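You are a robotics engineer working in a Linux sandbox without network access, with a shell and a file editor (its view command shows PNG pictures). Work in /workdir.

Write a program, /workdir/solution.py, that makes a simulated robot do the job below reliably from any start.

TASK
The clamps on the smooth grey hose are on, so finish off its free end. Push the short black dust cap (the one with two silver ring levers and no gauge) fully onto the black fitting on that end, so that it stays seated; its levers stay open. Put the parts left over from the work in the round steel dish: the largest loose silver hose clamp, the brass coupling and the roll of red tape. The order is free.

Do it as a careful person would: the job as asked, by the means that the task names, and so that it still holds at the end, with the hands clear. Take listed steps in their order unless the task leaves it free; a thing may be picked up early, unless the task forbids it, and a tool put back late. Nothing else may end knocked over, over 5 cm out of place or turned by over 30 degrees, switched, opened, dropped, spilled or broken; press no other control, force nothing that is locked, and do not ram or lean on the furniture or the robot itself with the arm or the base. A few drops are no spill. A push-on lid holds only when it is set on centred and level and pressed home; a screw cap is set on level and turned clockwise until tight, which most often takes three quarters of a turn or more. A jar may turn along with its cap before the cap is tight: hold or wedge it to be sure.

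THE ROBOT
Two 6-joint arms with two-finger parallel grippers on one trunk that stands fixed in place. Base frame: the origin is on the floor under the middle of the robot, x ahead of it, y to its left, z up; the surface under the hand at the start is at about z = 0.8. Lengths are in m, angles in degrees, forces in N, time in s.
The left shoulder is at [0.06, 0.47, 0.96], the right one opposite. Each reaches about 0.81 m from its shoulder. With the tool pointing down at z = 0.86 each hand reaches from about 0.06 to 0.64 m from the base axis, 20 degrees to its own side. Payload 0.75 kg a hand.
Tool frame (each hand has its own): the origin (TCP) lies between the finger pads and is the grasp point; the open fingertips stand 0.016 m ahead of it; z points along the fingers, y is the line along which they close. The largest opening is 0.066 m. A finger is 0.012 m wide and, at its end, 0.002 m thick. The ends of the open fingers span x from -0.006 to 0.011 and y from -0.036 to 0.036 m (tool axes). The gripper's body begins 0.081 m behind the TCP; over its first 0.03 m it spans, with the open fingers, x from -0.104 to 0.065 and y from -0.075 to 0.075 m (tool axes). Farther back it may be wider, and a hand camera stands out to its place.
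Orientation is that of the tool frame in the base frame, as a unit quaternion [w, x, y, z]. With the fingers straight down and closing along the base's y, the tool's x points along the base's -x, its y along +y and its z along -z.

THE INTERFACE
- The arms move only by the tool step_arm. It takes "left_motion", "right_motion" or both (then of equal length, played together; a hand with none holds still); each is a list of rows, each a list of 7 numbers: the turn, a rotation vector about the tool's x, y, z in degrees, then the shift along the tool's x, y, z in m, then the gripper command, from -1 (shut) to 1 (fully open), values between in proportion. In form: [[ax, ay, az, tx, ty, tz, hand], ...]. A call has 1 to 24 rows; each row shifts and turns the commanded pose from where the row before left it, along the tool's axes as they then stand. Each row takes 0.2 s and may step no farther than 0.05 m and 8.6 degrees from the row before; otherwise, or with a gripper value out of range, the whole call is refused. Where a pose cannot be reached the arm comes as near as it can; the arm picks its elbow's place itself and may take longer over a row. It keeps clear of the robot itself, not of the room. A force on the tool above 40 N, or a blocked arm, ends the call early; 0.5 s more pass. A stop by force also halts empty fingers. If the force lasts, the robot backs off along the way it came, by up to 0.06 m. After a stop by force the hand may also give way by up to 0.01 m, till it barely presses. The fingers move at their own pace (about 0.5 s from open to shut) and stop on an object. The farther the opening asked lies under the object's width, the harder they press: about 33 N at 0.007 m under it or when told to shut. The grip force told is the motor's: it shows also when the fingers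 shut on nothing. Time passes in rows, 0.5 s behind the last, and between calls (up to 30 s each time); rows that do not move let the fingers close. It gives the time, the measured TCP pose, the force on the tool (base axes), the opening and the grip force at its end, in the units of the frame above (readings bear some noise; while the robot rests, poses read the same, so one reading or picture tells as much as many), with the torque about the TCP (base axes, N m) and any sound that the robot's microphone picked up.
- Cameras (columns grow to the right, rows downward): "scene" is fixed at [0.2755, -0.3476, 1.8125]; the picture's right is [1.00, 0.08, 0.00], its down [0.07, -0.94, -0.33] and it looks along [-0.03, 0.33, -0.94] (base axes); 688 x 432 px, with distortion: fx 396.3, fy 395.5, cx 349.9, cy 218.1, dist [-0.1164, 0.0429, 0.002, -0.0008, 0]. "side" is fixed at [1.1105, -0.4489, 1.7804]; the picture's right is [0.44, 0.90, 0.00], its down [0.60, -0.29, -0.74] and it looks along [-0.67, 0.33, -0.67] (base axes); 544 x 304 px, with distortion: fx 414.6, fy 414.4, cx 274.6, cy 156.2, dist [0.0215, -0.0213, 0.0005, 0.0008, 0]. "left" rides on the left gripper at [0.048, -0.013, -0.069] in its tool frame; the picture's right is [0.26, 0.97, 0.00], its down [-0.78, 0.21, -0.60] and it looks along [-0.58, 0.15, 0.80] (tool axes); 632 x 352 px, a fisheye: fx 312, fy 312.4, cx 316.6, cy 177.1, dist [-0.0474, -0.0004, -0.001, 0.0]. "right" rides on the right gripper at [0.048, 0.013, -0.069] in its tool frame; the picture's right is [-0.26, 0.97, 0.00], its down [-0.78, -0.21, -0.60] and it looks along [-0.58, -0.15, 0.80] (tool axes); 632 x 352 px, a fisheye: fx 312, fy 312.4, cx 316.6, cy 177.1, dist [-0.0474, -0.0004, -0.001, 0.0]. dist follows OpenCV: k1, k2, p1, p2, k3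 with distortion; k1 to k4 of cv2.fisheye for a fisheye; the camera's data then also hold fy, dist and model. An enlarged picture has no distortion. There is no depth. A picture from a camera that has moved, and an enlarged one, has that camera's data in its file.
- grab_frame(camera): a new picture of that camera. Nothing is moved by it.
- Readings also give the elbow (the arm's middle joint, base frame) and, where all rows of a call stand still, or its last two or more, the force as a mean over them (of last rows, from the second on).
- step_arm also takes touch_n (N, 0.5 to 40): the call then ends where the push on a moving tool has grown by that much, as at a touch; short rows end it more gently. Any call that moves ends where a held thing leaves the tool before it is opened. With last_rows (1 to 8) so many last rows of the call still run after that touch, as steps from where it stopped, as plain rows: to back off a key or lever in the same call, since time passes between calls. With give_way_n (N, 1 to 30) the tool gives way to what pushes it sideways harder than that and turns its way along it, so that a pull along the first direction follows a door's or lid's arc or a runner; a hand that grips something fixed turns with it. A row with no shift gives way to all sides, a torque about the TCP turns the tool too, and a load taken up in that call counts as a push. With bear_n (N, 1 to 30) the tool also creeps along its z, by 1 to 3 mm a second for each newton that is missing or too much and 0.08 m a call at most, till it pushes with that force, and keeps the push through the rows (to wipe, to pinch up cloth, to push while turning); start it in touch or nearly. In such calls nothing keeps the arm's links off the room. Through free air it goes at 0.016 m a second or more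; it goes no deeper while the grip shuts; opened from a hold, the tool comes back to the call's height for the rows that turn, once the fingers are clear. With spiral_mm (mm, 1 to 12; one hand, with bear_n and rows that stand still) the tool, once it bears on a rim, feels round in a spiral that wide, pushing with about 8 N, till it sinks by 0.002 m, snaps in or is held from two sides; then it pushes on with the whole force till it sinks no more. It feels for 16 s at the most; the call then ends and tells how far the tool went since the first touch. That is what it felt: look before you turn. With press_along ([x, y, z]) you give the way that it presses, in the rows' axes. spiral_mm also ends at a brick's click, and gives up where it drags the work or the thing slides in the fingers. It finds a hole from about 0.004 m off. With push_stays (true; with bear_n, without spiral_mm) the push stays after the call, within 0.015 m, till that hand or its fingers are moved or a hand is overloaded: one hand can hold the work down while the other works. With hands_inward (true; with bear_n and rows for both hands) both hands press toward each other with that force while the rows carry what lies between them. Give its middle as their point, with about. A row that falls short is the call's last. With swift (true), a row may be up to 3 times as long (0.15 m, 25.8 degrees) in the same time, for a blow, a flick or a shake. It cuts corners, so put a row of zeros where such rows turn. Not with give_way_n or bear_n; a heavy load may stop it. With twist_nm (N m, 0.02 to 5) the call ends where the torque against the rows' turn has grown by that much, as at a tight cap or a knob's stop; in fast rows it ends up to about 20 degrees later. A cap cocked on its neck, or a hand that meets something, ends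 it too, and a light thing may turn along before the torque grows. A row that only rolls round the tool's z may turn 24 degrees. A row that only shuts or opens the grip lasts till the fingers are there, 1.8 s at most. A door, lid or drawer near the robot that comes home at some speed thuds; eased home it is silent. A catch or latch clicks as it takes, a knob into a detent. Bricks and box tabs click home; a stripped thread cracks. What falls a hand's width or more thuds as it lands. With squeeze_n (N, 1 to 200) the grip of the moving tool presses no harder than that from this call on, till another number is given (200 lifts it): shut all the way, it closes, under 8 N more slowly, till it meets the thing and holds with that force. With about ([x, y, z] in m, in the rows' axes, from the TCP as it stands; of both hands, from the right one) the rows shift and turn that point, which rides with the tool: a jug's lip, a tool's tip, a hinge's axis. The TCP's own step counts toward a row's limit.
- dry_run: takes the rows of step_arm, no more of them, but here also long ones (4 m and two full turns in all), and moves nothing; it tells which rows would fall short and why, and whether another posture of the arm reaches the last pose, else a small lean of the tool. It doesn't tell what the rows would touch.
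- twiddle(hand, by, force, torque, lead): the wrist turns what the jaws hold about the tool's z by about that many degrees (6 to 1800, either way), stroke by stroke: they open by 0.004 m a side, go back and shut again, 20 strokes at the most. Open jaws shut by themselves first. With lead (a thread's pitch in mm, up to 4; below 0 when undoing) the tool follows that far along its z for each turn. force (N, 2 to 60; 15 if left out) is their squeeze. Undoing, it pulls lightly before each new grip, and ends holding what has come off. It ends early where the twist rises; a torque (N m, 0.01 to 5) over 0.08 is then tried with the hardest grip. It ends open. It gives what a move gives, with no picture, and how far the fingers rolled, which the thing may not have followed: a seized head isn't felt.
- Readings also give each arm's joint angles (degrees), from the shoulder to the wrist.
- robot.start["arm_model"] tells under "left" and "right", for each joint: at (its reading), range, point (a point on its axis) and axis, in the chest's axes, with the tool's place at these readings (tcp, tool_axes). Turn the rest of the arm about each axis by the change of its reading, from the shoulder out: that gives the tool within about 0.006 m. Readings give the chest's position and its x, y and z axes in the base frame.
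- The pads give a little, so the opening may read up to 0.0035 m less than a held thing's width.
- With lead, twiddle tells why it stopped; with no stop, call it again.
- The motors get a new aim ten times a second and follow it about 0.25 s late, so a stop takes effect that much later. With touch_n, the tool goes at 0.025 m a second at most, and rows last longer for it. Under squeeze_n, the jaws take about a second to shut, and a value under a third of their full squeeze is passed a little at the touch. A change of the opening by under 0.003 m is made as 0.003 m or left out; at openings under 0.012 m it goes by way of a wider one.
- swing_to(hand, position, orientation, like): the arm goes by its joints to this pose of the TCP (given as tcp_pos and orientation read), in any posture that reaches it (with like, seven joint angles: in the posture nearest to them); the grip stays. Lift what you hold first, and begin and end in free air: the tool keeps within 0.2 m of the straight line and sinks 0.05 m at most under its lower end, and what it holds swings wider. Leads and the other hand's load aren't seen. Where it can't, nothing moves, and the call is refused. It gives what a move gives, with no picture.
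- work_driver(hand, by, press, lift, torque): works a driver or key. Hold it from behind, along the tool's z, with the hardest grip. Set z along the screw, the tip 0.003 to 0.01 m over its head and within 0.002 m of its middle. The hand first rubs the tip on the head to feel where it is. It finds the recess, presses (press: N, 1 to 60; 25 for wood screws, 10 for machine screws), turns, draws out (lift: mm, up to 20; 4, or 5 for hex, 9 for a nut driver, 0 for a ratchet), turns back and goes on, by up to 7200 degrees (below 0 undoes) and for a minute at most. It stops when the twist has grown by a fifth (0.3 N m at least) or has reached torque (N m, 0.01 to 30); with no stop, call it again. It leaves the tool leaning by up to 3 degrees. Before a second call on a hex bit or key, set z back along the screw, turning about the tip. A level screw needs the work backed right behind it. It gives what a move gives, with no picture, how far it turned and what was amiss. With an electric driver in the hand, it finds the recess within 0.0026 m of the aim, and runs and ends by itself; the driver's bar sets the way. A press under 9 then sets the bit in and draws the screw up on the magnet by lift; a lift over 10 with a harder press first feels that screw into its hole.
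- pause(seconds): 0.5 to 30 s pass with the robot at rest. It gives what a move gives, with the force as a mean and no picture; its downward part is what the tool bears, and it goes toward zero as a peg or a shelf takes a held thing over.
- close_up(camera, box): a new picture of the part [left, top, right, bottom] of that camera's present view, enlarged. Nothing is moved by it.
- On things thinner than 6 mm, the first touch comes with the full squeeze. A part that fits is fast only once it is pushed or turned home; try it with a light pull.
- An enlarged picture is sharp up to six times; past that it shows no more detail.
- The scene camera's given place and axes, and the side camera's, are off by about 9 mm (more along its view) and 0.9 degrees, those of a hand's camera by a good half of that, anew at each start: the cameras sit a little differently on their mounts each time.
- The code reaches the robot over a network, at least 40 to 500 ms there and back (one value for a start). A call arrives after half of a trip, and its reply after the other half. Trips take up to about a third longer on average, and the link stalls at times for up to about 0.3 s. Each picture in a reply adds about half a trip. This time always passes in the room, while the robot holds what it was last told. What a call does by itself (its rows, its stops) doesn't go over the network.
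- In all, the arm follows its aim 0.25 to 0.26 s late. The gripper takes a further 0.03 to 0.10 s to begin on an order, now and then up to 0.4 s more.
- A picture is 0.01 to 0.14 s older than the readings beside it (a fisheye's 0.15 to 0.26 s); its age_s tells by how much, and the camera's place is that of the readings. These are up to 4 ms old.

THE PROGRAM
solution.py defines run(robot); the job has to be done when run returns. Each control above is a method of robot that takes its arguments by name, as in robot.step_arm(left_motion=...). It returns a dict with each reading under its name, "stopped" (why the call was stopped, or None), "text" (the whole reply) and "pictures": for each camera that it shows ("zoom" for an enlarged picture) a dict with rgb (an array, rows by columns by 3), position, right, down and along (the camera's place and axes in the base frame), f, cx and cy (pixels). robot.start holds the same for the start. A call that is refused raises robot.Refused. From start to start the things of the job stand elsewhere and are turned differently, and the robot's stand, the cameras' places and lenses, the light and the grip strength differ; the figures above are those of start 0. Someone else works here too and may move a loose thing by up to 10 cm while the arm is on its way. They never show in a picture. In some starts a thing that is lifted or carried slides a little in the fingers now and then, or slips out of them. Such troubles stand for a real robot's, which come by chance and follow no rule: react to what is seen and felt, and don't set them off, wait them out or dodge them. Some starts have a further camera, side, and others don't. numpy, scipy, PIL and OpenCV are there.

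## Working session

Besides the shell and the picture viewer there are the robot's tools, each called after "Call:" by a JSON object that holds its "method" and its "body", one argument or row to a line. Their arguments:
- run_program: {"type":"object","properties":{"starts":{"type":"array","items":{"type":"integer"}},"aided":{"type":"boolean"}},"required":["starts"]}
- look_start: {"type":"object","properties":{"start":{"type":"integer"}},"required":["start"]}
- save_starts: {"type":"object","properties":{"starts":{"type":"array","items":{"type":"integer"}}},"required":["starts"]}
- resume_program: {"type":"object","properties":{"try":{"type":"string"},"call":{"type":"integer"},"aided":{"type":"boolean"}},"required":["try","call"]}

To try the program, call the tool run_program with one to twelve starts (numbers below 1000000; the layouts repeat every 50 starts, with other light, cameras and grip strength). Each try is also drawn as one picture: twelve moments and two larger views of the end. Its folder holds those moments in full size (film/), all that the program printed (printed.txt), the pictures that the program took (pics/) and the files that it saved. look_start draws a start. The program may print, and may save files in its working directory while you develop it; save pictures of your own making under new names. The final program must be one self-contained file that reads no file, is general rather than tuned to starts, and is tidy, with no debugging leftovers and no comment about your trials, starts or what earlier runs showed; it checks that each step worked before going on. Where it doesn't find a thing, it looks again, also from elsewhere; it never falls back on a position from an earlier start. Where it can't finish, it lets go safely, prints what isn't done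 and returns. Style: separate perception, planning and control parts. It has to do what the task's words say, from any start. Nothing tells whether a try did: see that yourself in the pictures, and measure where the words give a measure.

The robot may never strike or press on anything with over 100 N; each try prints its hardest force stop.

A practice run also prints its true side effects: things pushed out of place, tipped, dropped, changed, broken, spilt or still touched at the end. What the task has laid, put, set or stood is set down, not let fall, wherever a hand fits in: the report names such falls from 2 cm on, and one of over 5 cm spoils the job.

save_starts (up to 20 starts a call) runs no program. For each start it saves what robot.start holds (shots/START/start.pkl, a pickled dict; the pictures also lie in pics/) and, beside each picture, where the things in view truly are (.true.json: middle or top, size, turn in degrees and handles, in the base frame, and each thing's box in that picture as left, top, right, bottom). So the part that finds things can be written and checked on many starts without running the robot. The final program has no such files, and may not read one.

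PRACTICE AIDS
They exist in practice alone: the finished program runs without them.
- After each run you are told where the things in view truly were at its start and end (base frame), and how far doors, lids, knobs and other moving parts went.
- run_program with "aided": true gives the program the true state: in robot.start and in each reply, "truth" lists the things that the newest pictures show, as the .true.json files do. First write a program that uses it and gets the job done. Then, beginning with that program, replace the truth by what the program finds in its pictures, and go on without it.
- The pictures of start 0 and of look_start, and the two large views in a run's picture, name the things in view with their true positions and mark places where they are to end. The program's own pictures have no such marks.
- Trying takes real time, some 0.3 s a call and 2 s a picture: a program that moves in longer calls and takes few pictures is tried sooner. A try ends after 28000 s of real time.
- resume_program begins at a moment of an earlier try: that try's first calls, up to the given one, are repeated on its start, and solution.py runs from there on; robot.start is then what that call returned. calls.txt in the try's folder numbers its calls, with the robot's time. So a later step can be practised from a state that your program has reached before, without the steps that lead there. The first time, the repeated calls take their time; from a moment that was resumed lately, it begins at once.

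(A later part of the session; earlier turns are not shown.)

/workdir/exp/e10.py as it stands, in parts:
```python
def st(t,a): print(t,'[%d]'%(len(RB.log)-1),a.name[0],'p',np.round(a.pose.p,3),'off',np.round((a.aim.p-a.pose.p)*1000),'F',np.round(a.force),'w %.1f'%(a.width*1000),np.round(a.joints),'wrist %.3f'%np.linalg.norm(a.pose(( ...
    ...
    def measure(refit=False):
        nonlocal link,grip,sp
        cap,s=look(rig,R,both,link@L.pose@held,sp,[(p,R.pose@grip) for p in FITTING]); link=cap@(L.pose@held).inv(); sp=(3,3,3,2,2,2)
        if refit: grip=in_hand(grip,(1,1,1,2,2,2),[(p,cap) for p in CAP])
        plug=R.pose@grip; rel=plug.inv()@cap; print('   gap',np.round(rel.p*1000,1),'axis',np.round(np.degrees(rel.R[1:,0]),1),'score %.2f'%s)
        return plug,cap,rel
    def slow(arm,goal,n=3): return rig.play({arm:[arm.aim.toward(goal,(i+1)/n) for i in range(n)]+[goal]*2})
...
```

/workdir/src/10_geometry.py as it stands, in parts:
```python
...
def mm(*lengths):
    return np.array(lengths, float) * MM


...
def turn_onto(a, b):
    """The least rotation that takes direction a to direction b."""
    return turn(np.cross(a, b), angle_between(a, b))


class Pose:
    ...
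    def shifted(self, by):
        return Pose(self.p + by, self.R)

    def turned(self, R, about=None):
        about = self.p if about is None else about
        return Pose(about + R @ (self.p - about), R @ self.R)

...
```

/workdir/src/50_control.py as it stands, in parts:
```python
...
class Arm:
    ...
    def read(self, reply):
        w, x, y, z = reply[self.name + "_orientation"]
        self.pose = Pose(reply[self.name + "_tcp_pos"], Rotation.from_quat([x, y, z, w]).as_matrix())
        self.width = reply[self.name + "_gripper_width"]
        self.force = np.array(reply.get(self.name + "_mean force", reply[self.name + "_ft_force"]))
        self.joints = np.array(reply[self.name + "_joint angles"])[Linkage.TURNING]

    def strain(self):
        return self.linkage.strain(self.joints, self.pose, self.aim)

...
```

```bash
cd /workdir; cat src/30_models.py src/45_linkage.py src/50_control.py src/55_sight.py
```

```text
# ---------------------------------------------------------------------------
# Perception: the shapes of the things (mm)
# ---------------------------------------------------------------------------

def cap_model():
    """Origin in the middle of the mouth, x out of it, the open levers along y."""
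    parts = [Lathe([(0, 13.45, 0.6), (0, 17.5), (-0.2, 17.85, 0.5), (-0.5, 18), (-34, 18), (-36, 17.1, 0.5),
                    (-37, 14.9), (-37, 0), (-27.3, 0), (-27.3, 12.3), (-1.85, 12.3)]),
             block((-48, -1.2, -8.4), (-37, 1.2, 8.4), weight=0.7)]
    bar = [(-1.55, -3.5), (-1, -4.1), (1, -4.1), (1.55, -3.5), (1.55, 3.5), (1, 4.1), (-1, 4.1), (-1.55, 3.5)]
    wire = [(0.65 * np.cos(a), 8 + 0.65 * np.sin(a)) for a in np.radians(np.arange(0, 360, 60))]
    for side in (Pose(), Pose(R=turn((1, 0, 0), 180))):
        parts += [block((-17.4, 16.6, 5.3), (-4.5, 25.1, 7.6), side, weight=0.7),
                  block((-17.4, 16.6, -7.6), (-4.5, 25.1, -5.3), side, weight=0.7),
                  disc(-8.7, 8.7, 1.0, side @ upright_at(-11, 20.55), crease=1.0, weight=2.0),
                  disc(-4.6, 4.6, 4.95, side @ upright_at(-14.15, 23.3), crease=0.3),
                  Prism([(0, *p) for p in bar], [(39.1, *p) for p in bar],
                        side @ frame(mm(-6.8, 21.3, 0), heading(50.1)), ends=False),
                  Lathe(wire, side @ upright_at(22.9, 44.7), weight=0.6)]
    return parts


def fitting_model():
    """Origin at the plug's tip, x out of it; with the two clamps and the hose's end."""
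    parts = [Lathe([(0, 8.1, 0.7), (0, 10.8, 0.5), (-3, 12.05), (-8.45, 12.05, 0.7), (-10.4, 10.1), (-12.4, 9.1),
                    (-14.4, 9.1), (-16.4, 10.1), (-18.4, 12.05, 0.6), (-25.9, 12.05, 0.4), (-27, 14.3),
                    (-29.7, 15.45), (-30.8, 15.45), (-33.5, 14.3), (-34.7, 11.5), (-34.7, 11.2), (-68, 11.2),
                    (-68, 0), (-20, 0), (-20, 8.1)]),
             Lathe([(-35.3, 11.2), (-35.3, 11.95, 1.0), (-46.6, 11.95, 1.0), (-46.6, 11.2)], weight=1.3),
             Lathe([(-50.7, 9), (-50.7, 13.6, 1.0), (-61.8, 13.6, 1.0), (-61.8, 9)], Pose(mm(0, 1.65, -0.5)))]
    for roll, x, y in ((-14, -56.3, 19.5), (-105, -41, 17.2)):
        screw = Pose(R=turn((1, 0, 0), roll)) @ upright_at(x, y)
        parts += [disc(8.2, 13.8, 4.5, screw, crease=0.5, weight=0.7), disc(-6.7, 8.2, 4.4, screw, weight=0.5)]
    return parts


def fingers_model(opening, pose=Pose(), weight=1.0):
    """Both fingers, in the tool frame."""
    parts = []
    for s in (1, -1):
        at = pose @ Pose((0, s * opening / 2, 0))
        root = [(-23.4, s * 5.4, -42), (18.7, s * 5.4, -42), (18.7, s * 26.8, -42), (-23.4, s * 26.8, -42)]
        tip = [(-3.2, 0, 17), (6.8, 0, 17), (6.8, s * 2, 17), (-3.2, s * 2, 17)]
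        window = [((0.8, s * 1.6, -1), (x, s * 5, -38)) for x in (-12, 8.3)]
        parts += [Prism(root, tip, at, weight, crease=0.3, ends=False), Marks(window, at, weight),
                  disc(5.4, 28, 12, at @ frame(mm(20, 0, -59), (0, s, 0)), weight=0),
                  block((-28, s * 5.6, -70), (20, s * 28, -42), at, weight=0)]
    return parts


CAP = cap_model()
FITTING = fitting_model()


# ---------------------------------------------------------------------------
# Planning: how an arm's joints carry its hand
# ---------------------------------------------------------------------------

class Linkage:
    """The six turning joints of an arm; angles in degrees."""

    TURNING = [0, 1, 3, 4, 5, 6]
    STIFFNESS = np.array([2.6, 2.5, 3.0, 1.8, 1.8, 0.26])  # N m a degree

    def __init__(self, model, chest):
        self.rest = np.array(model["at"])[self.TURNING]
        self.limits = np.array(model["range"])[self.TURNING]
        self.points = chest(model["point"])[self.TURNING]
        self.axes = unit(np.array(model["axis"])[self.TURNING]) @ chest.R.T
        self.tool = chest @ Pose(model["tcp"], Rotation.from_matrix(np.transpose(model["tool_axes"])).as_matrix())

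    def forward(self, joints):
        """The tool's pose and its Jacobian."""
        link, axes, points = Pose(), [], []
        for point, axis, angle in zip(self.points, self.axes, joints - self.rest):
            axes.append(link.R @ axis)
            points.append(link(point))
            link = link @ Pose().turned(turn(axis, angle), point)
        tool = link @ self.tool
        return tool, np.column_stack([np.cross(axes, tool.p - points), axes]).T

    def inverse(self, goal, joints):
        for _ in range(20):
            tool, jacobian = self.forward(joints)
            error = np.r_[goal.p - tool.p, Rotation.from_matrix(goal.R @ tool.R.T).as_rotvec()]
            joints = joints + np.degrees(np.linalg.solve(jacobian.T @ jacobian + 1e-6 * np.eye(6), jacobian.T @ error))
        return joints

    def strain(self, joints, pose, aim):
        """How far each joint's aim lies beyond its reading."""
        return self.inverse(self.forward(joints)[0] @ pose.inv() @ aim, joints) - joints

    def strained(self, joints, pose, strain):
        """The aim that strains the joints so."""
        return pose @ self.forward(joints)[0].inv() @ self.forward(joints + strain)[0]

    def strain_for(self, joints, force, lever):
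        """The strain that bears a force at a point which lies by the lever from the TCP."""
        return self.forward(joints)[1].T @ np.r_[force, np.cross(lever, force)] / self.STIFFNESS


# ---------------------------------------------------------------------------
# Control: the arms and cameras
# ---------------------------------------------------------------------------

FULL_OPENING = 0.066


class Arm:
    """What is known of one arm: its readings, the pose that it was last told and where its camera sits."""

    def __init__(self, name, start):
        self.name = name
        self.side = 1 if name == "left" else -1
        self.linkage = Linkage(start["arm_model"][name], Pose(start["chest position"], np.transpose(start["chest axes"])))
        self.shoulder = np.array([0.06, 0.47 * self.side, 0.96])
        self.grip = 1.0
        self.read(start)
        self.aim = self.pose
        self.mount = self.pose.inv() @ View(start["pictures"][name]).pose
        self.mount_error = Pose()

    def read(self, reply):
        w, x, y, z = reply[self.name + "_orientation"]
        self.pose = Pose(reply[self.name + "_tcp_pos"], Rotation.from_quat([x, y, z, w]).as_matrix())
        self.width = reply[self.name + "_gripper_width"]
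        self.force = np.array(reply.get(self.name + "_mean force", reply[self.name + "_ft_force"]))
        self.joints = np.array(reply[self.name + "_joint angles"])[Linkage.TURNING]

    def strain(self):
        return self.linkage.strain(self.joints, self.pose, self.aim)

    def fingers(self):
        return [(part, self.pose) for part in fingers_model(self.width)]


def row_between(a, b, grip):
    step = (a.inv() @ b).vector()
    return [*np.degrees(step[3:]).tolist(), *step[:3].tolist(), float(grip)]


def rows_needed(a, b, pace):
    distance, angle = a.gap_to(b)
    return max(1, int(np.ceil(max(distance / pace, angle / 8.0) - 1e-6)))


class Rig:
    """The robot's arms and cameras, driven in the base frame."""

    def __init__(self, robot):
        self.robot = robot
        self.left, self.right = Arm("left", robot.start), Arm("right", robot.start)
        self.arms = {"left": self.left, "right": self.right}
        self.reply = robot.start

    def take(self, reply):
        self.reply = reply
        for arm in self.arms.values():
            arm.read(reply)
        return reply

    def play(self, paths, **options):
        """Plays equally long lists of poses; False where the robot did not get through them."""
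        count = len(next(iter(paths.values())))
        for first in range(0, count, 24):
            motions = {}
            for arm, path in paths.items():
                poses = [arm.aim] + path[first:first + 24]
                motions[arm.name + "_motion"] = [row_between(a, b, arm.grip) for a, b in zip(poses, poses[1:])]
                arm.aim = poses[-1]
            reply = self.take(self.robot.step_arm(**motions, **options))
            if reply["stopped"] or "out of reach" in reply["text"]:
                for arm in paths:
                    arm.aim = arm.pose
                return False
        return True

    def move(self, arm, *goals, pace=0.035, **options):
        path, last = [], arm.aim
        for goal in goals:
            count = rows_needed(last, goal, pace)
            path += [last.toward(goal, (i + 1) / count) for i in range(count)]
            last = goal
        return self.play({arm: path}, **options)

    def move_both(self, left_goal, right_goal, pace=0.035, **options):
        goals = {self.left: left_goal, self.right: right_goal}
        count = max(rows_needed(arm.aim, goal, pace) for arm, goal in goals.items())
        return self.play({arm: [arm.aim.toward(goal, (i + 1) / count) for i in range(count)]
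                          for arm, goal in goals.items()}, **options)

    def lead(self, arm, goal, within=0.0015, tries=5, pace=0.012):
        """Leads the soft arm on, by what it still lacks, until it reads the goal."""
        for attempt in range(tries):
            distance, angle = arm.pose.gap_to(goal)
            if distance < within and angle < 1.5:
                return True
            step = arm.pose.toward(goal, 1.0 if attempt == 0 or distance > 0.005 else 0.7)
            aim = Pose(arm.aim.p + step.p - arm.pose.p, step.R @ arm.pose.R.T @ arm.aim.R)
            ahead, twist = goal.gap_to(aim)
            if not self.move(arm, goal.toward(aim, min(1.0, 0.035 / (ahead + 1e-9), 8 / (twist + 1e-9))), pace=pace):
                break
        return arm.pose.gap_to(goal)[0] < within

    def set_grip(self, arm, opening, squeeze=200):
        arm.grip = float(np.clip(2 * opening / FULL_OPENING - 1, -1, 1))
        return self.play({arm: [arm.aim] * 3}, squeeze_n=squeeze)

    def rest(self, seconds=0.5):
        return self.take(self.robot.pause(seconds=seconds))

    def placed(self, view, camera):
        """Corrects a view's pose for how a hand's camera really sits."""
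        if camera in self.arms:
            arm = self.arms[camera]
            view.pose = arm.pose @ arm.mount_error.inv() @ arm.pose.inv() @ view.pose
        return view

    def lens(self, camera):
        """The camera's whole view as it stands now, without a new picture."""
        view = View(self.robot.start["pictures"][camera])
        if camera in self.arms:
            view.pose = self.arms[camera].pose @ self.arms[camera].mount
        return self.placed(view, camera)

    def picture(self, camera):
        return self.placed(View(self.robot.grab_frame(camera=camera)["pictures"][camera]), camera)

    def close_up(self, camera, points):
        """An enlargement of the square round these points, moved to lie within the camera's picture."""
        lens = self.lens(camera)
        size = np.array([lens.width, lens.height])
        pixels = np.clip(lens.project(points), 0, size)
        low, high = pixels.min(0), pixels.max(0)
        half = int(np.clip((high - low).max() / 2, 30, size.min() // 2))
        u, v = np.clip(np.round((low + high) / 2), half, size - half).astype(int).tolist()
        reply = self.robot.close_up(camera=camera, box=[u - half, v - half, u + half, v + half])
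        return self.placed(View(reply["pictures"]["zoom"]), camera)


def hand_pose(p, camera_side, pitch=0.0, roll=0.0):
    """Fingers down, the camera's side on that bearing; pitch leans the hand to that side, roll about it."""
    x = heading(camera_side)
    upright = frame(p, x, -UP)
    return upright.turned(turn(x, roll) @ turn(np.cross(UP, x), pitch))


def ball(middle, radius):
    """Points on the surface of a sphere."""
    return middle + radius * unit([d for d in np.ndindex(3, 3, 3) if d != (1, 1, 1)] - np.ones(3))


def calibrate(rig, arm):
    image = EdgeImage(rig.picture(arm.name))
    seen, score = Fitter(fingers_model(arm.width), image, arm.pose, (4, 3, 4.5, 0.5, 0.5, 0.5)).solve(8)
    arm.mount_error = arm.mount_error @ arm.pose.inv() @ seen
    print('calib', arm.name, arm.mount_error.p * 1000, round(score, 2))


def surroundings(rig, arm, parts, guess, margin):
    points = guess(Outline(parts, guess, rig.lens(arm.name), arm.fingers()).points)[::5]
    return np.concatenate([points + d for d in ball(np.zeros(3), margin)])


def look(rig, arm, parts, guess, spreads, others=()):
    image = EdgeImage(rig.close_up(arm.name, surroundings(rig, arm, parts, guess, (4 + 1.5 * max(spreads[:3])) * MM)))
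    pose, score = Fitter(parts, image, guess, spreads, arm.fingers() + list(others)).solve(blur=max(1.0, max(spreads[:3]) / 6))
    note(image.view, [(parts, pose, arm.fingers() + list(others))], guess, pose, score)
    return pose, score
```

```bash
cd /workdir; cat exp/e10.py; cat tools/build.sh tools/wrap.py tools/fits.py; cat tools/dev.py
```

```text
def st(t,a): print(t,'[%d]'%(len(RB.log)-1),a.name[0],'p',np.round(a.pose.p,3),'off',np.round((a.aim.p-a.pose.p)*1000),'F',np.round(a.force),'w %.1f'%(a.width*1000),np.round(a.joints),'wrist %.3f'%np.linalg.norm(a.pose((0,0,-0.2))-a.shoulder))
def run(robot):
    global RB; RB=robot
    rig=Rig(robot); L,R=rig.left,rig.right
    T={t['name']:t for t in robot.start['truth']}
    c=np.array(T['dust cap']['centre']); F=c+[0.109,-0.261,-0.001]
    calibrate(rig,L); calibrate(rig,R)
    rig.move(L,hand_pose([0.30,0.22,1.05],120))
    cap=frame(c+[-0.024,0,0],heading(180))
    def grasp(cap): return cap@hand_pose(mm(-33,0,6),0,18,0)
    rig.set_grip(R,0.058)
    rig.move(R,grasp(cap)@Pose([0,0,-0.12]),grasp(cap)@Pose([0,0,-0.06]))
    for h,sp in ((0.03,(10,10,8,4,4,6)),(0.01,(3,3,3,2,2,2)),(0.0,(3,3,3,2,2,2))):
        cap,s=look(rig,R,CAP,cap,sp); rig.lead(R,grasp(cap)@Pose([0,0,-h]),0.002)
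    rig.set_grip(R,0); st('shut',R)
    held=R.pose.inv()@cap
    rig.move(R,R.pose.shifted([0,0,0.13]),pace=0.02)
    meet=frame([0.38,-0.10,0.945],heading(-62)-[0,0,0.15])
    rig.move(R,meet@held.inv()); st('meet',R)
    cap,s=look(rig,R,CAP,R.pose@held,(3,3,3,4,4,4)); held=R.pose.inv()@cap
    def end_on(cap,back):
        x=cap.R[:,0]; return frame(cap(mm(-31-back,0,0)),np.cross(UP,x),x)
    G=end_on(cap,90)
    az=bearing(G.p-L.shoulder); r=heading(az)
    up=hand_pose(L.shoulder+0.40*r+[0,0,0.04],az+90)
    flat=Pose(L.shoulder+0.53*r+[0,0,0.02],turn(np.cross(r,UP),82)@up.R)
    rig.move(L,up,flat); st('flat',L); rig.move(L,G); st('standoff',L)
    both=CAP+fingers_model(R.width,held.inv())
    for back,sp in ((45,(10,10,10,5,5,5)),(15,(4,4,4,3,3,3)),(0,(3,3,3,2,2,2))):
        cap,s=look(rig,L,both,cap,sp); rig.lead(L,end_on(cap,back),0.002)
    rig.set_grip(L,0); st('shut',L); held=L.pose.inv()@cap
    rig.set_grip(R,0.058); rig.move(R,R.pose@Pose([0,0,-0.10]),pace=0.015); st('away',R)
    cap,s=look(rig,L,CAP,L.pose@held,(2,2,2,3,3,3)); held=L.pose.inv()@cap
    rig.move(L,L.aim@Pose([0,0,-0.04]))
    plug=frame(F+0.033*heading(138)+[0,0,0.004],heading(138)+[0,0,0.09])
    def hold(plug): return plug@hand_pose(mm(-44,0,9),180,-10,-12)
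    rig.set_grip(R,0.055)
    rig.move(R,hold(plug).shifted([-0.06,0.04,0.14]),hold(plug).shifted([-0.01,0.015,0.06])); st('over',R)
    for h,sp in ((0.03,(10,10,8,4,4,6)),(0.01,(3,3,3,2,2,2)),(0.0,(3,3,3,2,2,2))):
        plug,s=look(rig,R,FITTING,plug,sp); rig.lead(R,hold(plug)@Pose([0,0,-h]),0.002); st('plug',R)
    rig.set_grip(R,0); st('shut',R)
    def in_hand(grip,sp=(3,3,3,8,8,6),others=()):
        plug,s=look(rig,R,FITTING,R.pose@grip,sp,others); grip=R.pose.inv()@plug
        x=grip.R[:,0]; print('   rel pitch %.1f yaw %.1f'%(np.degrees(np.arctan2(-x[2],-x[0])),np.degrees(np.arcsin(x[1]))),np.round(grip.p*1000,1)); return grip
    grip=in_hand(R.pose.inv()@plug)
    P=R.pose; back=[]
    for d,side,pitch,roll in (([0,0.005,0.035],-42,3,-12),([-0.005,0.06,0.04],-52,15,-5),([-0.008,0.115,0.04],-62,28,0),([-0.008,0.115,0.04],-62,17,0)):
        G=hand_pose(P.p+d,side,pitch,roll); back.append(G); rig.lead(R,G,0.005); st('carry',R); grip=in_hand(grip)
    plug=R.pose@grip
    def facing(plug,gap): return frame(plug(mm(gap,0,0)),-plug.R[:,0])
    rig.move(L,facing(plug,75)@held.inv()); st('face',L); rig.lead(L,facing(plug,42)@held.inv(),0.004,2); st('face',L)
    both=CAP+fingers_model(L.width,held.inv())
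    link=Pose(); sp=(10,10,10,5,5,5)
    def measure(refit=False):
        nonlocal link,grip,sp
        cap,s=look(rig,R,both,link@L.pose@held,sp,[(p,R.pose@grip) for p in FITTING]); link=cap@(L.pose@held).inv(); sp=(3,3,3,2,2,2)
        if refit: grip=in_hand(grip,(1,1,1,2,2,2),[(p,cap) for p in CAP])
        plug=R.pose@grip; rel=plug.inv()@cap; print('   gap',np.round(rel.p*1000,1),'axis',np.round(np.degrees(rel.R[1:,0]),1),'score %.2f'%s)
        return plug,cap,rel
    def slow(arm,goal,n=3): return rig.play({arm:[arm.aim.toward(goal,(i+1)/n) for i in range(n)]+[goal]*2})
    for gap in (28,21,15,10,6,3,-1,-6,-11,-16,-21,-25):
        plug,cap,rel=measure(gap in (10,-11,-21))
        shift=plug.R@(mm(gap,0,0)-rel.p*[1,0.9*(rel.p[0]>-0.003),0.9*(rel.p[0]>-0.003)])
        goal=L.aim
        goal=goal.turned(link.R.T@Pose().toward(Pose(R=turn_onto(cap.R[:,0],-plug.R[:,0])),1 if gap>=15 else 0.4).R@link.R,(L.pose@held).p)
        if gap==-21: free={a:(a.strain(),a.joints) for a in (L,R)}
        slow(L,goal.shifted(link.R.T@shift)); st('in %d'%gap,L); st('     ',R)
        if gap<0 and rel.p[0]>(gap+9)*MM: break
    S0={}
    plug,cap,rel=measure(True)
    for c in ('scene','side','left'): rig.close_up(c,ball(plug.p,0.03))
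    print({a.name:np.round(free[a][0],2) for a in free})
    J0={a:a.joints for a in (L,R)}
    def press(f):
        goals={}
        for a,part in ((L,L.pose@held),(R,R.pose@grip)):
            base=free[a][0].copy(); base[[1,2,4]]=[-0.85 if a is L else -1.4,0.1 if a is L else -0.3,base[4]*0.3]
            dq=base+a.linkage.strain_for(a.joints,f*part.R[:,0],part.p-a.pose.p)*([1,0.4,0.7,1,1,1] if a is R else [1,1,1,0.5,0.5,0.5])
            goals[a]=a.linkage.strained(a.joints,a.pose,dq)
        ok=rig.play({a:[a.aim.toward(g,(i+1)/4) for i in range(4)]+[g]*2 for a,g in goals.items()}); st('f=%d'%f,R); st('    ',L)
        print('      dq',np.round(R.joints-J0[R],1),np.round(L.joints-J0[L],1),np.round(R.strain(),1),np.round(L.strain(),1))
        return ok
    for f in (6,12,18,23,27,31,34):
        ok=press(f); plug,cap,rel=measure(True)
        if not ok: break
    for f in (15,-4,-8,-12,-16,-20,-25):
        ok=press(f); plug,cap,rel=measure(True)
        if not ok or rel.p[0]>-0.019: break
#!/bin/bash
# [REPLAY="'013',113"] build.sh main.py [clean]
cd /workdir
cat src/[0-8]*.py $1 > solution.py
[ -z "$2" ] && { cat tools/wrap.py; echo "_REPLAY = (${REPLAY})"; } >> solution.py
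python3 -m py_compile solution.py && wc -l solution.py


import pickle as _pickle
import builtins as _b
_dbg = []
def print(*a, **k):
    _dbg.append(' '.join(str(x) for x in a))

class _Rec:
    def __init__(s, robot):
        s._r = robot; s.start = robot.start; s.Refused = robot.Refused; s.n = 0; s.old = []
        if _REPLAY:
            s.old = _load(*_REPLAY); s.start = s.old[0][2]
        s.log = [('start', {}, _slim(s.start))]
    def __getattr__(s, name):
        def f(**k):
            if len(s.log) < len(s.old):
                n0, k0, r = s.old[len(s.log)]
                assert n0 == name and (name != 'step_arm' or all(np.allclose(k0[m], k[m], atol=1e-6) for m in k if 'motion' in m)), ('replay differs', len(s.log), n0, name)
            else:
                r = getattr(s._r, name)(**k)
            s.log.append((name, k, _slim(r)))
            if r.get('stopped') or 'out of reach' in r['text'] or 'sound' in r['text'] or 'heard' in r['text']:
                print('   [%d] %s' % (len(s.log) - 1, name), (r.get('stopped') or '')[:90], [l[:150] for l in r['text'].split('\n') if not l.startswith(('left_', 'right_', 'chest', 'clock', 'left joints', 'right joints'))])
            return r
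        return f
def _slim(r):
    r = dict(r)
    r['pictures'] = {c: {k: v for k, v in p.items() if k != 'rgb'} for c, p in r.get('pictures', {}).items()}
    return r
_run = run
def run(robot):
    np.set_printoptions(precision=4, suppress=True, linewidth=170)
    rec = _Rec(robot)
    try:
        _run(rec)
    except Exception:
        import traceback; _dbg.append(traceback.format_exc()); _b.print(traceback.format_exc()[-600:])
    finally:
        open('dbg.txt', 'w').write('\n'.join(_dbg) + '\n')
        _pickle.dump(rec.log, open('log.pkl', 'wb'))
_shots = [0]
def note(view, items, guess=None, pose=None, score=0, tag=''):
    im = (255 * (view.rgb[..., ::-1] / 255.) ** 0.6).astype(np.uint8).copy()
    for j, (parts, where, others) in enumerate(items):
        o = Outline(parts, where, view, others)
        for p in view.project(where(o.points))[::2]:
            cv2.circle(im, (int(round(p[0])), int(round(p[1]))), 1, [(0, 255, 0), (255, 100, 255), (255, 255, 0)][j % 3], -1)
    _shots[0] += 1
    cv2.putText(im, '%d %s %.2f' % (_shots[0], tag, score), (4, 22), 0, 0.7, (0, 255, 255), 2)
    cv2.imwrite('fit%03d.jpg' % _shots[0], im)
    if guess is not None:
        d = (guess.inv() @ pose).vector()
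        print('  fit%d %s score %.2f moved' % (_shots[0], tag, score), np.round(d[:3] * 1000, 1), np.round(np.degrees(d[3:]), 1), 'at', np.round(pose.p, 3), 'yaw %.1f pitch %.1f' % (bearing(pose.R[:, 0]), np.degrees(np.arcsin(pose.R[2, 0]))))

def _load(run, count):
    import glob, os
    run = glob.glob('/workdir/runs/%s*' % run)[0]
    L = _pickle.load(open(run + '/log.pkl', 'rb'))
    fs = sorted(f for f in glob.glob(run + '/pics/*.png') if not os.path.basename(f).startswith('000_'))
    calls = [r for n, k, r in L[1:] if r['pictures']]
    rgb = lambda f: cv2.imread(f)[..., ::-1].copy()
    for c, p in L[0][2]['pictures'].items(): p['rgb'] = rgb(run + '/pics/000_%s.png' % c)
    keep = {id(r) for n, k, r in L[:count + 1]}
    for f, r in zip(fs[len(fs) - len(calls):], calls):
        if id(r) in keep:
            for p in r['pictures'].values(): p['rgb'] = rgb(f)
    return L[:count + 1]
import sys,glob,cv2,numpy as np
sys.path.insert(0,'/workdir/tools')
from mont import mont,lab
run=glob.glob('/workdir/runs/%s*'%sys.argv[1])[0]; a=int(sys.argv[2]); b=int(sys.argv[3]); size=int(sys.argv[4]) if len(sys.argv)>4 else 380
fs=[f for f in sorted(glob.glob(run+'/**/fit*.jpg',recursive=True)) if a<=int(f[-7:-4])<=b]
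ims=[cv2.imread(f) for f in fs]; ims=[cv2.resize(im,None,fx=size/max(im.shape),fy=size/max(im.shape),interpolation=cv2.INTER_AREA) for im in ims]
ims=[cv2.copyMakeBorder(im,0,size-im.shape[0],0,size-im.shape[1],cv2.BORDER_CONSTANT) for im in ims]
mont(ims,max(1,min(len(ims),1900//size)),'/workdir/v/a.png')
import sys,glob,json,pickle,os
sys.path.insert(0,'/workdir/tools')
from mont import mont,lab
for _f in sorted(glob.glob('/workdir/src/[0-8]*.py')): exec(compile(open(_f).read(),_f,'exec'))
np.set_printoptions(precision=4,suppress=True,linewidth=170)
def start(s): return pickle.load(open(f'/workdir/shots/{s}/start.pkl','rb'))
def truth(s,cam='*'):
    T={}
    for f in glob.glob(f'/workdir/shots/{s}/pics/000_{cam}.true.json'):
        for t in json.load(open(f))['things']: T[t['name']]=t
    return T
def loadpic(f):
    d=json.load(open(f[:-4]+'.json')); d['rgb']=cv2.imread(f)[...,::-1].copy(); return d
def ortho(v,x0,x1,y0,y1,z,res=0.001,grid=0.05):
    # picture up = +x, left = +y
    xs=np.arange(x1,x0,-res); ys=np.arange(y1,y0,-res)
    P=np.stack(np.broadcast_arrays(xs[:,None],ys[None,:],z),-1)
    im=sample(v.rgb,v.project(P))[...,::-1].copy()
    im=(255*(im/255.)**0.6).astype(np.uint8)
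    if grid:
        for x in np.arange(np.ceil(x0/grid)*grid,x1,grid):
            for y in np.arange(np.ceil(y0/grid)*grid,y1,grid):
                cv2.circle(im,(int(round((y1-y)/res)),int(round((x1-x)/res))),1,(0,255,0),-1)
            cv2.putText(im,'%.2f'%x,(0,int((x1-x)/res)),0,0.35,(0,255,0))
        for y in np.arange(np.ceil(y0/grid)*grid,y1,grid*2): cv2.putText(im,'%.2f'%y,(int((y1-y)/res)-12,im.shape[0]-3),0,0.35,(0,255,0))
    return im
def gam(im,g=0.7): return (255*(im/255.)**g).astype(np.uint8)
def sheet(fs,cols,size,out='/workdir/v/a.png',g=0.7):
    ims=[]
    for f in fs:
        im=cv2.imread(f); k=size/im.shape[1]
        ims.append(lab(cv2.resize(gam(im,g),None,fx=k,fy=k,interpolation=cv2.INTER_AREA),f.split('/')[-3][-9:]+' '+f.split('/')[-1][:-4]))
    mont(ims,cols,out)
def overlay(view,items,g=0.6,k=1):
    im=gam(view.rgb[...,::-1],g).copy()
    if k!=1: im=cv2.resize(im,None,fx=k,fy=k,interpolation=cv2.INTER_CUBIC if k>1 else cv2.INTER_AREA)
    for j,it in enumerate(items):
        parts,pose=it[:2]; o=Outline(parts,pose,view,it[2] if len(it)>2 else ())
        for p in view.project(pose(o.points)):
            cv2.circle(im,(int(round((p[0]+.5)*k-.5)),int(round((p[1]+.5)*k-.5))),0 if k<1 else 1,[(0,255,0),(255,100,255),(255,255,0)][j%3],-1)
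    return im
exec(open('/workdir/tools/kin.py').read())
def runpics(run):
    """[(file, call index, camera asked, last readings)] for the pictures the program took"""
    L=pickle.load(open(run+'/log.pkl','rb')); fs=sorted(f for f in glob.glob(run+'/pics/*.png') if not os.path.basename(f).startswith('000_')); out=[]; last=L[0][2]
    calls=[]
    for i,(n,k,r) in enumerate(L):
        if 'clock' in r and 'left_tcp_pos' in r: last=r
        if i and r['pictures']: calls.append((i,k.get('camera'),last))
    return [(f,*c) for f,c in zip(fs[len(fs)-len(calls):],calls)]
```

```bash
cd /workdir; python3 - <<'E'
s=open('exp/e10.py').read()
a=s.index("    for gap in (28,21,15,10,6,3,-1,-6,-11,-16,-21,-25):")
b=s.index("    S0={}")
new='''    free={}
    def step(gap,refit=False,lat=0.9):
        plug,cap,rel=measure(refit)
        shift=plug.R@(mm(gap,0,0)-rel.p*[1,lat*(rel.p[0]>-0.003),lat*(rel.p[0]>-0.003)])
        goal=L.aim
        if gap>=15: goal=goal.turned(link.R.T@turn_onto(cap.R[:,0],-plug.R[:,0])@link.R,(L.pose@held).p)
        slow(L,goal.shifted(link.R.T@shift)); st('in %d'%gap,L); st('     ',R)
        return rel
    for gap in (28,21,15,10,6,3,-1,-5): rel=step(gap,gap==10)
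    for k in range(6):
        plug,cap,rel=measure()
        if rel.p[0]<-0.003: break
        slow(L,L.aim.shifted(link.R.T@plug.R@(-rel.p*[0,0.9,0.9]))); st('rim',L)
    for gap in (-11,-16,-21,-25):
        if gap==-21: free={a:(a.strain(),a.joints) for a in (L,R)}
        step(gap,gap in (-11,-21))
'''
open('exp/e11.py','w').write(s[:a]+new+s[b:])
E
tools/build.sh exp/e11.py; cat runs/016_start7/dbg.txt | tail -60 | cut -c1-200
```

```text
876 solution.py
  fit15  score 0.49 moved [-0.1 -0.7 -2.5] [ 1.3  2.5 -0.8] at [ 0.459 -0.183  0.885] yaw 116.0 pitch 34.0
   rel pitch 5.9 yaw -1.6 [-43.5  -1.1   5.3]
carry [63] r p [ 0.478 -0.218  0.867] off [ 2. 12. 25.] F [12.  0. -9.] w 22.6 [  24.   33.   81.   18.   68. -100.] wrist 0.498
  fit16  score 0.49 moved [ 0.1 -0.4  0.3] [-1.9  0.1 -0.1] at [ 0.46  -0.179  0.875] yaw 115.3 pitch 22.5
   rel pitch 5.8 yaw -1.7 [-43.5  -1.5   4.9]
face [65] l p [ 0.417 -0.091  0.92 ] off [ 1.  0. -4.] F [-8. 15.  4.] w 36.3 [ 55.  38.  85. -39. -11. -55.] wrist 0.485
face [66] l p [ 0.434 -0.117  0.902] off [-1. -2. -3.] F [-6. 16.  6.] w 36.3 [ 56.  45.  75. -51.  -8. -44.] wrist 0.515
  fit17  score 0.54 moved [ -1.6 -10.1   3.4] [0.7 2.5 1.9] at [ 0.436 -0.146  0.893] yaw -62.1 pitch -25.3
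   gap [43.4  6.2  3. ] axis [-1.5 -3.2] score 0.54
in 28 [68] l p [ 0.442 -0.126  0.892] off [ 2. -2. -1.] F [-7. 14.  8.] w 36.3 [ 55.  48.  71. -52. -12. -44.] wrist 0.525
      [68] r p [ 0.478 -0.218  0.867] off [ 2. 12. 24.] F [12. -0. -9.] w 22.6 [  24.   33.   81.   18.   68. -100.] wrist 0.498
  fit18  score 0.49 moved [ 0.6 -1.2 -0.2] [ 0.6  0.3 -0.8] at [ 0.444 -0.157  0.884] yaw -65.4 pitch -23.2
   gap [27.6  5.2 -1.1] axis [ 0.9 -0.4] score 0.49
in 21 [70] l p [ 0.449 -0.132  0.892] off [ 1. -1. -2.] F [-8. 16.  8.] w 36.3 [ 55.  50.  68. -52. -12. -43.] wrist 0.532
      [70] r p [ 0.478 -0.218  0.867] off [ 2. 12. 24.] F [12. -0. -9.] w 22.6 [  24.   33.   81.   18.   68. -100.] wrist 0.498
  fit19  score 0.50 moved [-0.1 -0.2 -0. ] [ 0.   0.1 -0.1] at [ 0.45  -0.162  0.884] yaw -65.1 pitch -22.4
   gap [21.   0.6  1.1] axis [0.4 0.3] score 0.50
in 15 [72] l p [ 0.454 -0.135  0.89 ] off [-1. -2. -2.] F [-7. 16.  8.] w 36.3 [ 55.  52.  66. -55. -10. -40.] wrist 0.538
      [72] r p [ 0.478 -0.218  0.867] off [ 2. 12. 24.] F [12.  0. -9.] w 22.6 [  24.   33.   81.   18.   68. -100.] wrist 0.498
  fit20  score 0.45 moved [ 0.3 -0.2 -0.1] [0.1 0.1 0. ] at [ 0.456 -0.166  0.881] yaw -64.4 pitch -22.7
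  fit21  score 0.50 moved [-0.1 -0.2  0.6] [ 0.  -0.8 -0.4] at [ 0.46  -0.179  0.876] yaw 115.2 pitch 23.5
   rel pitch 6.6 yaw -2.0 [-43.4  -1.5   4.3]
   gap [14.4 -2.1 -1.3] axis [-0.5  0.7] score 0.45
in 10 [75] l p [ 0.455 -0.14   0.888] off [-1. -3. -1.] F [-6. 16.  9.] w 36.3 [ 55.  52.  64. -60.  -9. -35.] wrist 0.542
      [75] r p [ 0.478 -0.218  0.867] off [ 2. 12. 24.] F [12. -0. -9.] w 22.6 [  24.   33.   81.   18.   68. -100.] wrist 0.498
  fit22  score 0.44 moved [ 0.1 -0.1 -0.1] [-0.  -0.1 -0. ] at [ 0.456 -0.17   0.879] yaw -64.3 pitch -23.0
   gap [10.  -0.6 -0.9] axis [-0.5  0.3] score 0.44
in 6 [77] l p [ 0.454 -0.144  0.887] off [ 0. -2. -1.] F [-6. 14. 10.] w 36.3 [ 55.  53.  62. -67.  -9. -28.] wrist 0.546
      [77] r p [ 0.478 -0.218  0.867] off [ 2. 12. 24.] F [12. -0. -9.] w 22.6 [  24.   33.   81.   18.   68. -100.] wrist 0.498
  fit23  score 0.45 moved [ 0.1 -0.1  0.1] [-0.2  0.2  0.2] at [ 0.455 -0.175  0.878] yaw -64.6 pitch -23.5
   gap [ 6.2  1.9 -0.1] axis [-0.2 -0.1] score 0.45
in 3 [79] l p [ 0.455 -0.148  0.887] off [ 2. -0. -1.] F [-6. 13. 10.] w 36.3 [ 55.  54.  61. -73.  -9. -22.] wrist 0.550
      [79] r p [ 0.478 -0.218  0.867] off [ 2. 12. 24.] F [12. -0. -9.] w 22.6 [  24.   33.   81.   18.   68. -100.] wrist 0.498
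  fit24  score 0.43 moved [-0.4  0.3 -0.3] [ 0.2  0.1 -0.2] at [ 0.457 -0.178  0.877] yaw -65.0 pitch -23.5
   gap [2.3 2.3 0.6] axis [0.2 0.1] score 0.43
in -1 [81] l p [ 0.457 -0.151  0.886] off [ 3.  1. -2.] F [-8. 13. 11.] w 36.3 [ 55.  55.  59. -77.  -9. -18.] wrist 0.553
      [81] r p [ 0.479 -0.219  0.867] off [ 1. 13. 24.] F [13. -1. -9.] w 22.6 [  24.   33.   81.   18.   68. -100.] wrist 0.498
  fit25  score 0.46 moved [ 1.5 -0.2  1.6] [-4.   0.9  0.2] at [ 0.459 -0.183  0.877] yaw -64.9 pitch -24.3
   gap [-1.3  1.9  2.7] axis [ 0.2 -0.9] score 0.46
in -6 [83] l p [ 0.459 -0.154  0.886] off [ 5.  1. -5.] F [-9. 14. 13.] w 36.3 [ 55.  56.  58. -78.  -9. -17.] wrist 0.557
      [83] r p [ 0.48  -0.223  0.867] off [-0. 16. 25.] F [ 14.  -3. -10.] w 22.6 [  24.   33.   81.   18.   68. -100.] wrist 0.498
  fit26  score 0.45 moved [-0.2 -0.3 -0.1] [-0.1  0.4  0.2] at [ 0.461 -0.186  0.877] yaw -64.7 pitch -24.3
  fit27  score 0.50 moved [0.1 0.1 0.3] [ 0.2 -0.3 -0.1] at [ 0.462 -0.184  0.876] yaw 114.6 pitch 23.4
   rel pitch 6.9 yaw -2.0 [-43.5  -1.3   4. ]
   gap [-1.   1.7  2. ] axis [-0.4 -1.1] score 0.45
in -11 [86] l p [ 0.465 -0.163  0.885] off [ 4.  3. -8.] F [-11.  15.  16.] w 36.3 [ 55.  59.  53. -87.  -9.  -8.] wrist 0.566
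      [86] r p [ 0.485 -0.232  0.866] off [-5. 25. 25.] F [ 16.  -8. -11.] w 22.9 [  23.   33.   81.   17.   68. -100.] wrist 0.498
  fit28  score 0.46 moved [-0.9 -0.7 -0.9] [-0.5 -1.2 -0.7] at [ 0.466 -0.194  0.875] yaw -65.4 pitch -22.5
  fit29  score 0.51 moved [-0.3 -0.2 -0.1] [ 0.3  0.1 -0.2] at [ 0.468 -0.193  0.874] yaw 113.5 pitch 22.6
   rel pitch 6.8 yaw -2.2 [-43.2  -1.5   4.2]
   gap [-0.1  2.2  0.9] axis [-1.  -0.1] score 0.46
Traceback (most recent call last):
  File "solution.py", line 835, in run
    _run(rec)
    ~~~~^^^^^
  File "solution.py", line 783, in run
    print({a.name:np.round(free[a][0],2) for a in free})
                                                  ^^^^
UnboundLocalError: cannot access local variable 'free' where it is not associated with a value
```

Call:
{"method": "run_program", "body": {
  "starts": [7],
  "aided": true
}}

```text
start 7: the program ran to its end; ended at 182 s after 134 calls; force stops 1, the hardest at 40 N; side effects: adapter was pushed out of place; adapter is still touched; dust cap is still touched; picture: runs/017_start7/film.png
truly, at the start (base frame, m): wide hose clamp middle [0.449, -0.012, 0.805], turned -118.0 degrees; steel parts dish middle [0.395, 0.239, 0.821], turned 64.0 degrees; cam adapter middle [0.478, -0.331, 0.817], turned -132.0 degrees; brass coupling middle [0.306, 0.005, 0.814], turned 116.0 degrees; insulating tape middle [0.257, -0.182, 0.809], turned 2.0 degrees; dust cap second cam lever middle [0.341, -0.105, 0.818], turned to 125.0 degrees (shut 0.0, open 125.0); dust cap first cam lever middle [0.341, -0.036, 0.818], turned to 125.0 degrees (shut 0.0, open 125.0); dust cap middle [0.37, -0.07, 0.818], turned 90.0 degrees; wide clamp screw middle [0.45, -0.035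, 0.805], turned to -0.0 degrees (shut 0.0, open 720.0); rear clamp screw middle [0.484, -0.359, 0.827], turned to 0.0 degrees (shut 0.0, open 1980.0); nut driver middle [0.528, -0.028, 0.816], turned 94.0 degrees; gauge coupler first cam lever middle [0.509, 0.191, 0.818], turned to 0.0 degrees (shut 0.0, open 125.0); test valve lever middle [0.516, 0.265, 0.845], turned to 0.0 degrees (shut 0.0, open 90.0); gauge coupler middle [0.532, 0.24, 0.827], turned -177.0 degrees; gauge coupler second cam lever middle [0.56, 0.193, 0.818], turned to 0.0 degrees (shut 0.0, open 125.0); outlet hose middle [0.608, -0.318, 0.847]
truly, at the end (base frame, m): wide hose clamp middle [0.449, -0.012, 0.805], turned -118.0 degrees; steel parts dish middle [0.395, 0.239, 0.821], turned 64.0 degrees; cam adapter middle [0.481, -0.254, 0.859], turned -161.0 degrees; brass coupling middle [0.306, 0.006, 0.814], turned 116.0 degrees; insulating tape middle [0.257, -0.182, 0.809], turned 2.0 degrees; dust cap middle [0.467, -0.188, 0.88], turned -155.0 degrees; rear clamp screw middle [0.474, -0.284, 0.861], turned to 0.7 degrees (shut 0.0, open 1980.0); dust cap first cam lever middle [0.448, -0.227, 0.869], turned to 125.0 degrees (shut 0.0, open 125.0); dust cap second cam lever middle [0.51, -0.198, 0.873], turned to 125.0 degrees (shut 0.0, open 125.0); outlet hose middle [0.596, -0.296, 0.855]; pump outlet clamp screw middle [0.634, -0.206, 0.855], turned to 630.0 degrees (shut 0.0, open 720.0); timber offcut middle [0.641, -0.314, 0.818], turned 91.0 degrees; nut driver middle [0.528, -0.028, 0.816], turned 94.0 degrees; pump wire middle [0.741, -0.332, 0.824]; pump inlet clamp screw middle [0.795, -0.148, 0.843], turned to 630.0 degrees (shut 0.0, open 720.0); gauge coupler first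 cam lever middle [0.509, 0.191, 0.818], turned to 0.0 degrees (shut 0.0, open 125.0)
truly, parts that move: dust cap second cam lever turns from 0 (shut) to 125 (open) degrees: 125 at the start, 125 to 125 on the way, 125 at the end; dust cap first cam lever turns from 0 (shut) to 125 (open) degrees: 125 at the start, 125 to 125 on the way, 125 at the end; wide clamp screw turns from 0 (shut) to 720 (open) degrees: -0 at the start, -0 to -0 on the way, -0 at the end; rear clamp screw turns from 0 (shut) to 1980 (open) degrees: 0 at the start, 0 to 0.7 on the way, 0.7 at the end; gauge coupler first cam lever turns from 0 (shut) to 125 (open) degrees: 0 at the start, 0 to 0 on the way, 0 at the end; test valve lever turns from 0 (shut) to 90 (open) degrees: 0 at the start, 0 to 0 on the way, 0 at the end; gauge coupler second cam lever turns from 0 (shut) to 125 (open) degrees: 0 at the start, 0 to 0 on the way, 0 at the end; pump outlet clamp screw turns from 0 (shut) to 720 (open) degrees: 630 at the start, 630 to 630 on the way, 630 at the end
```

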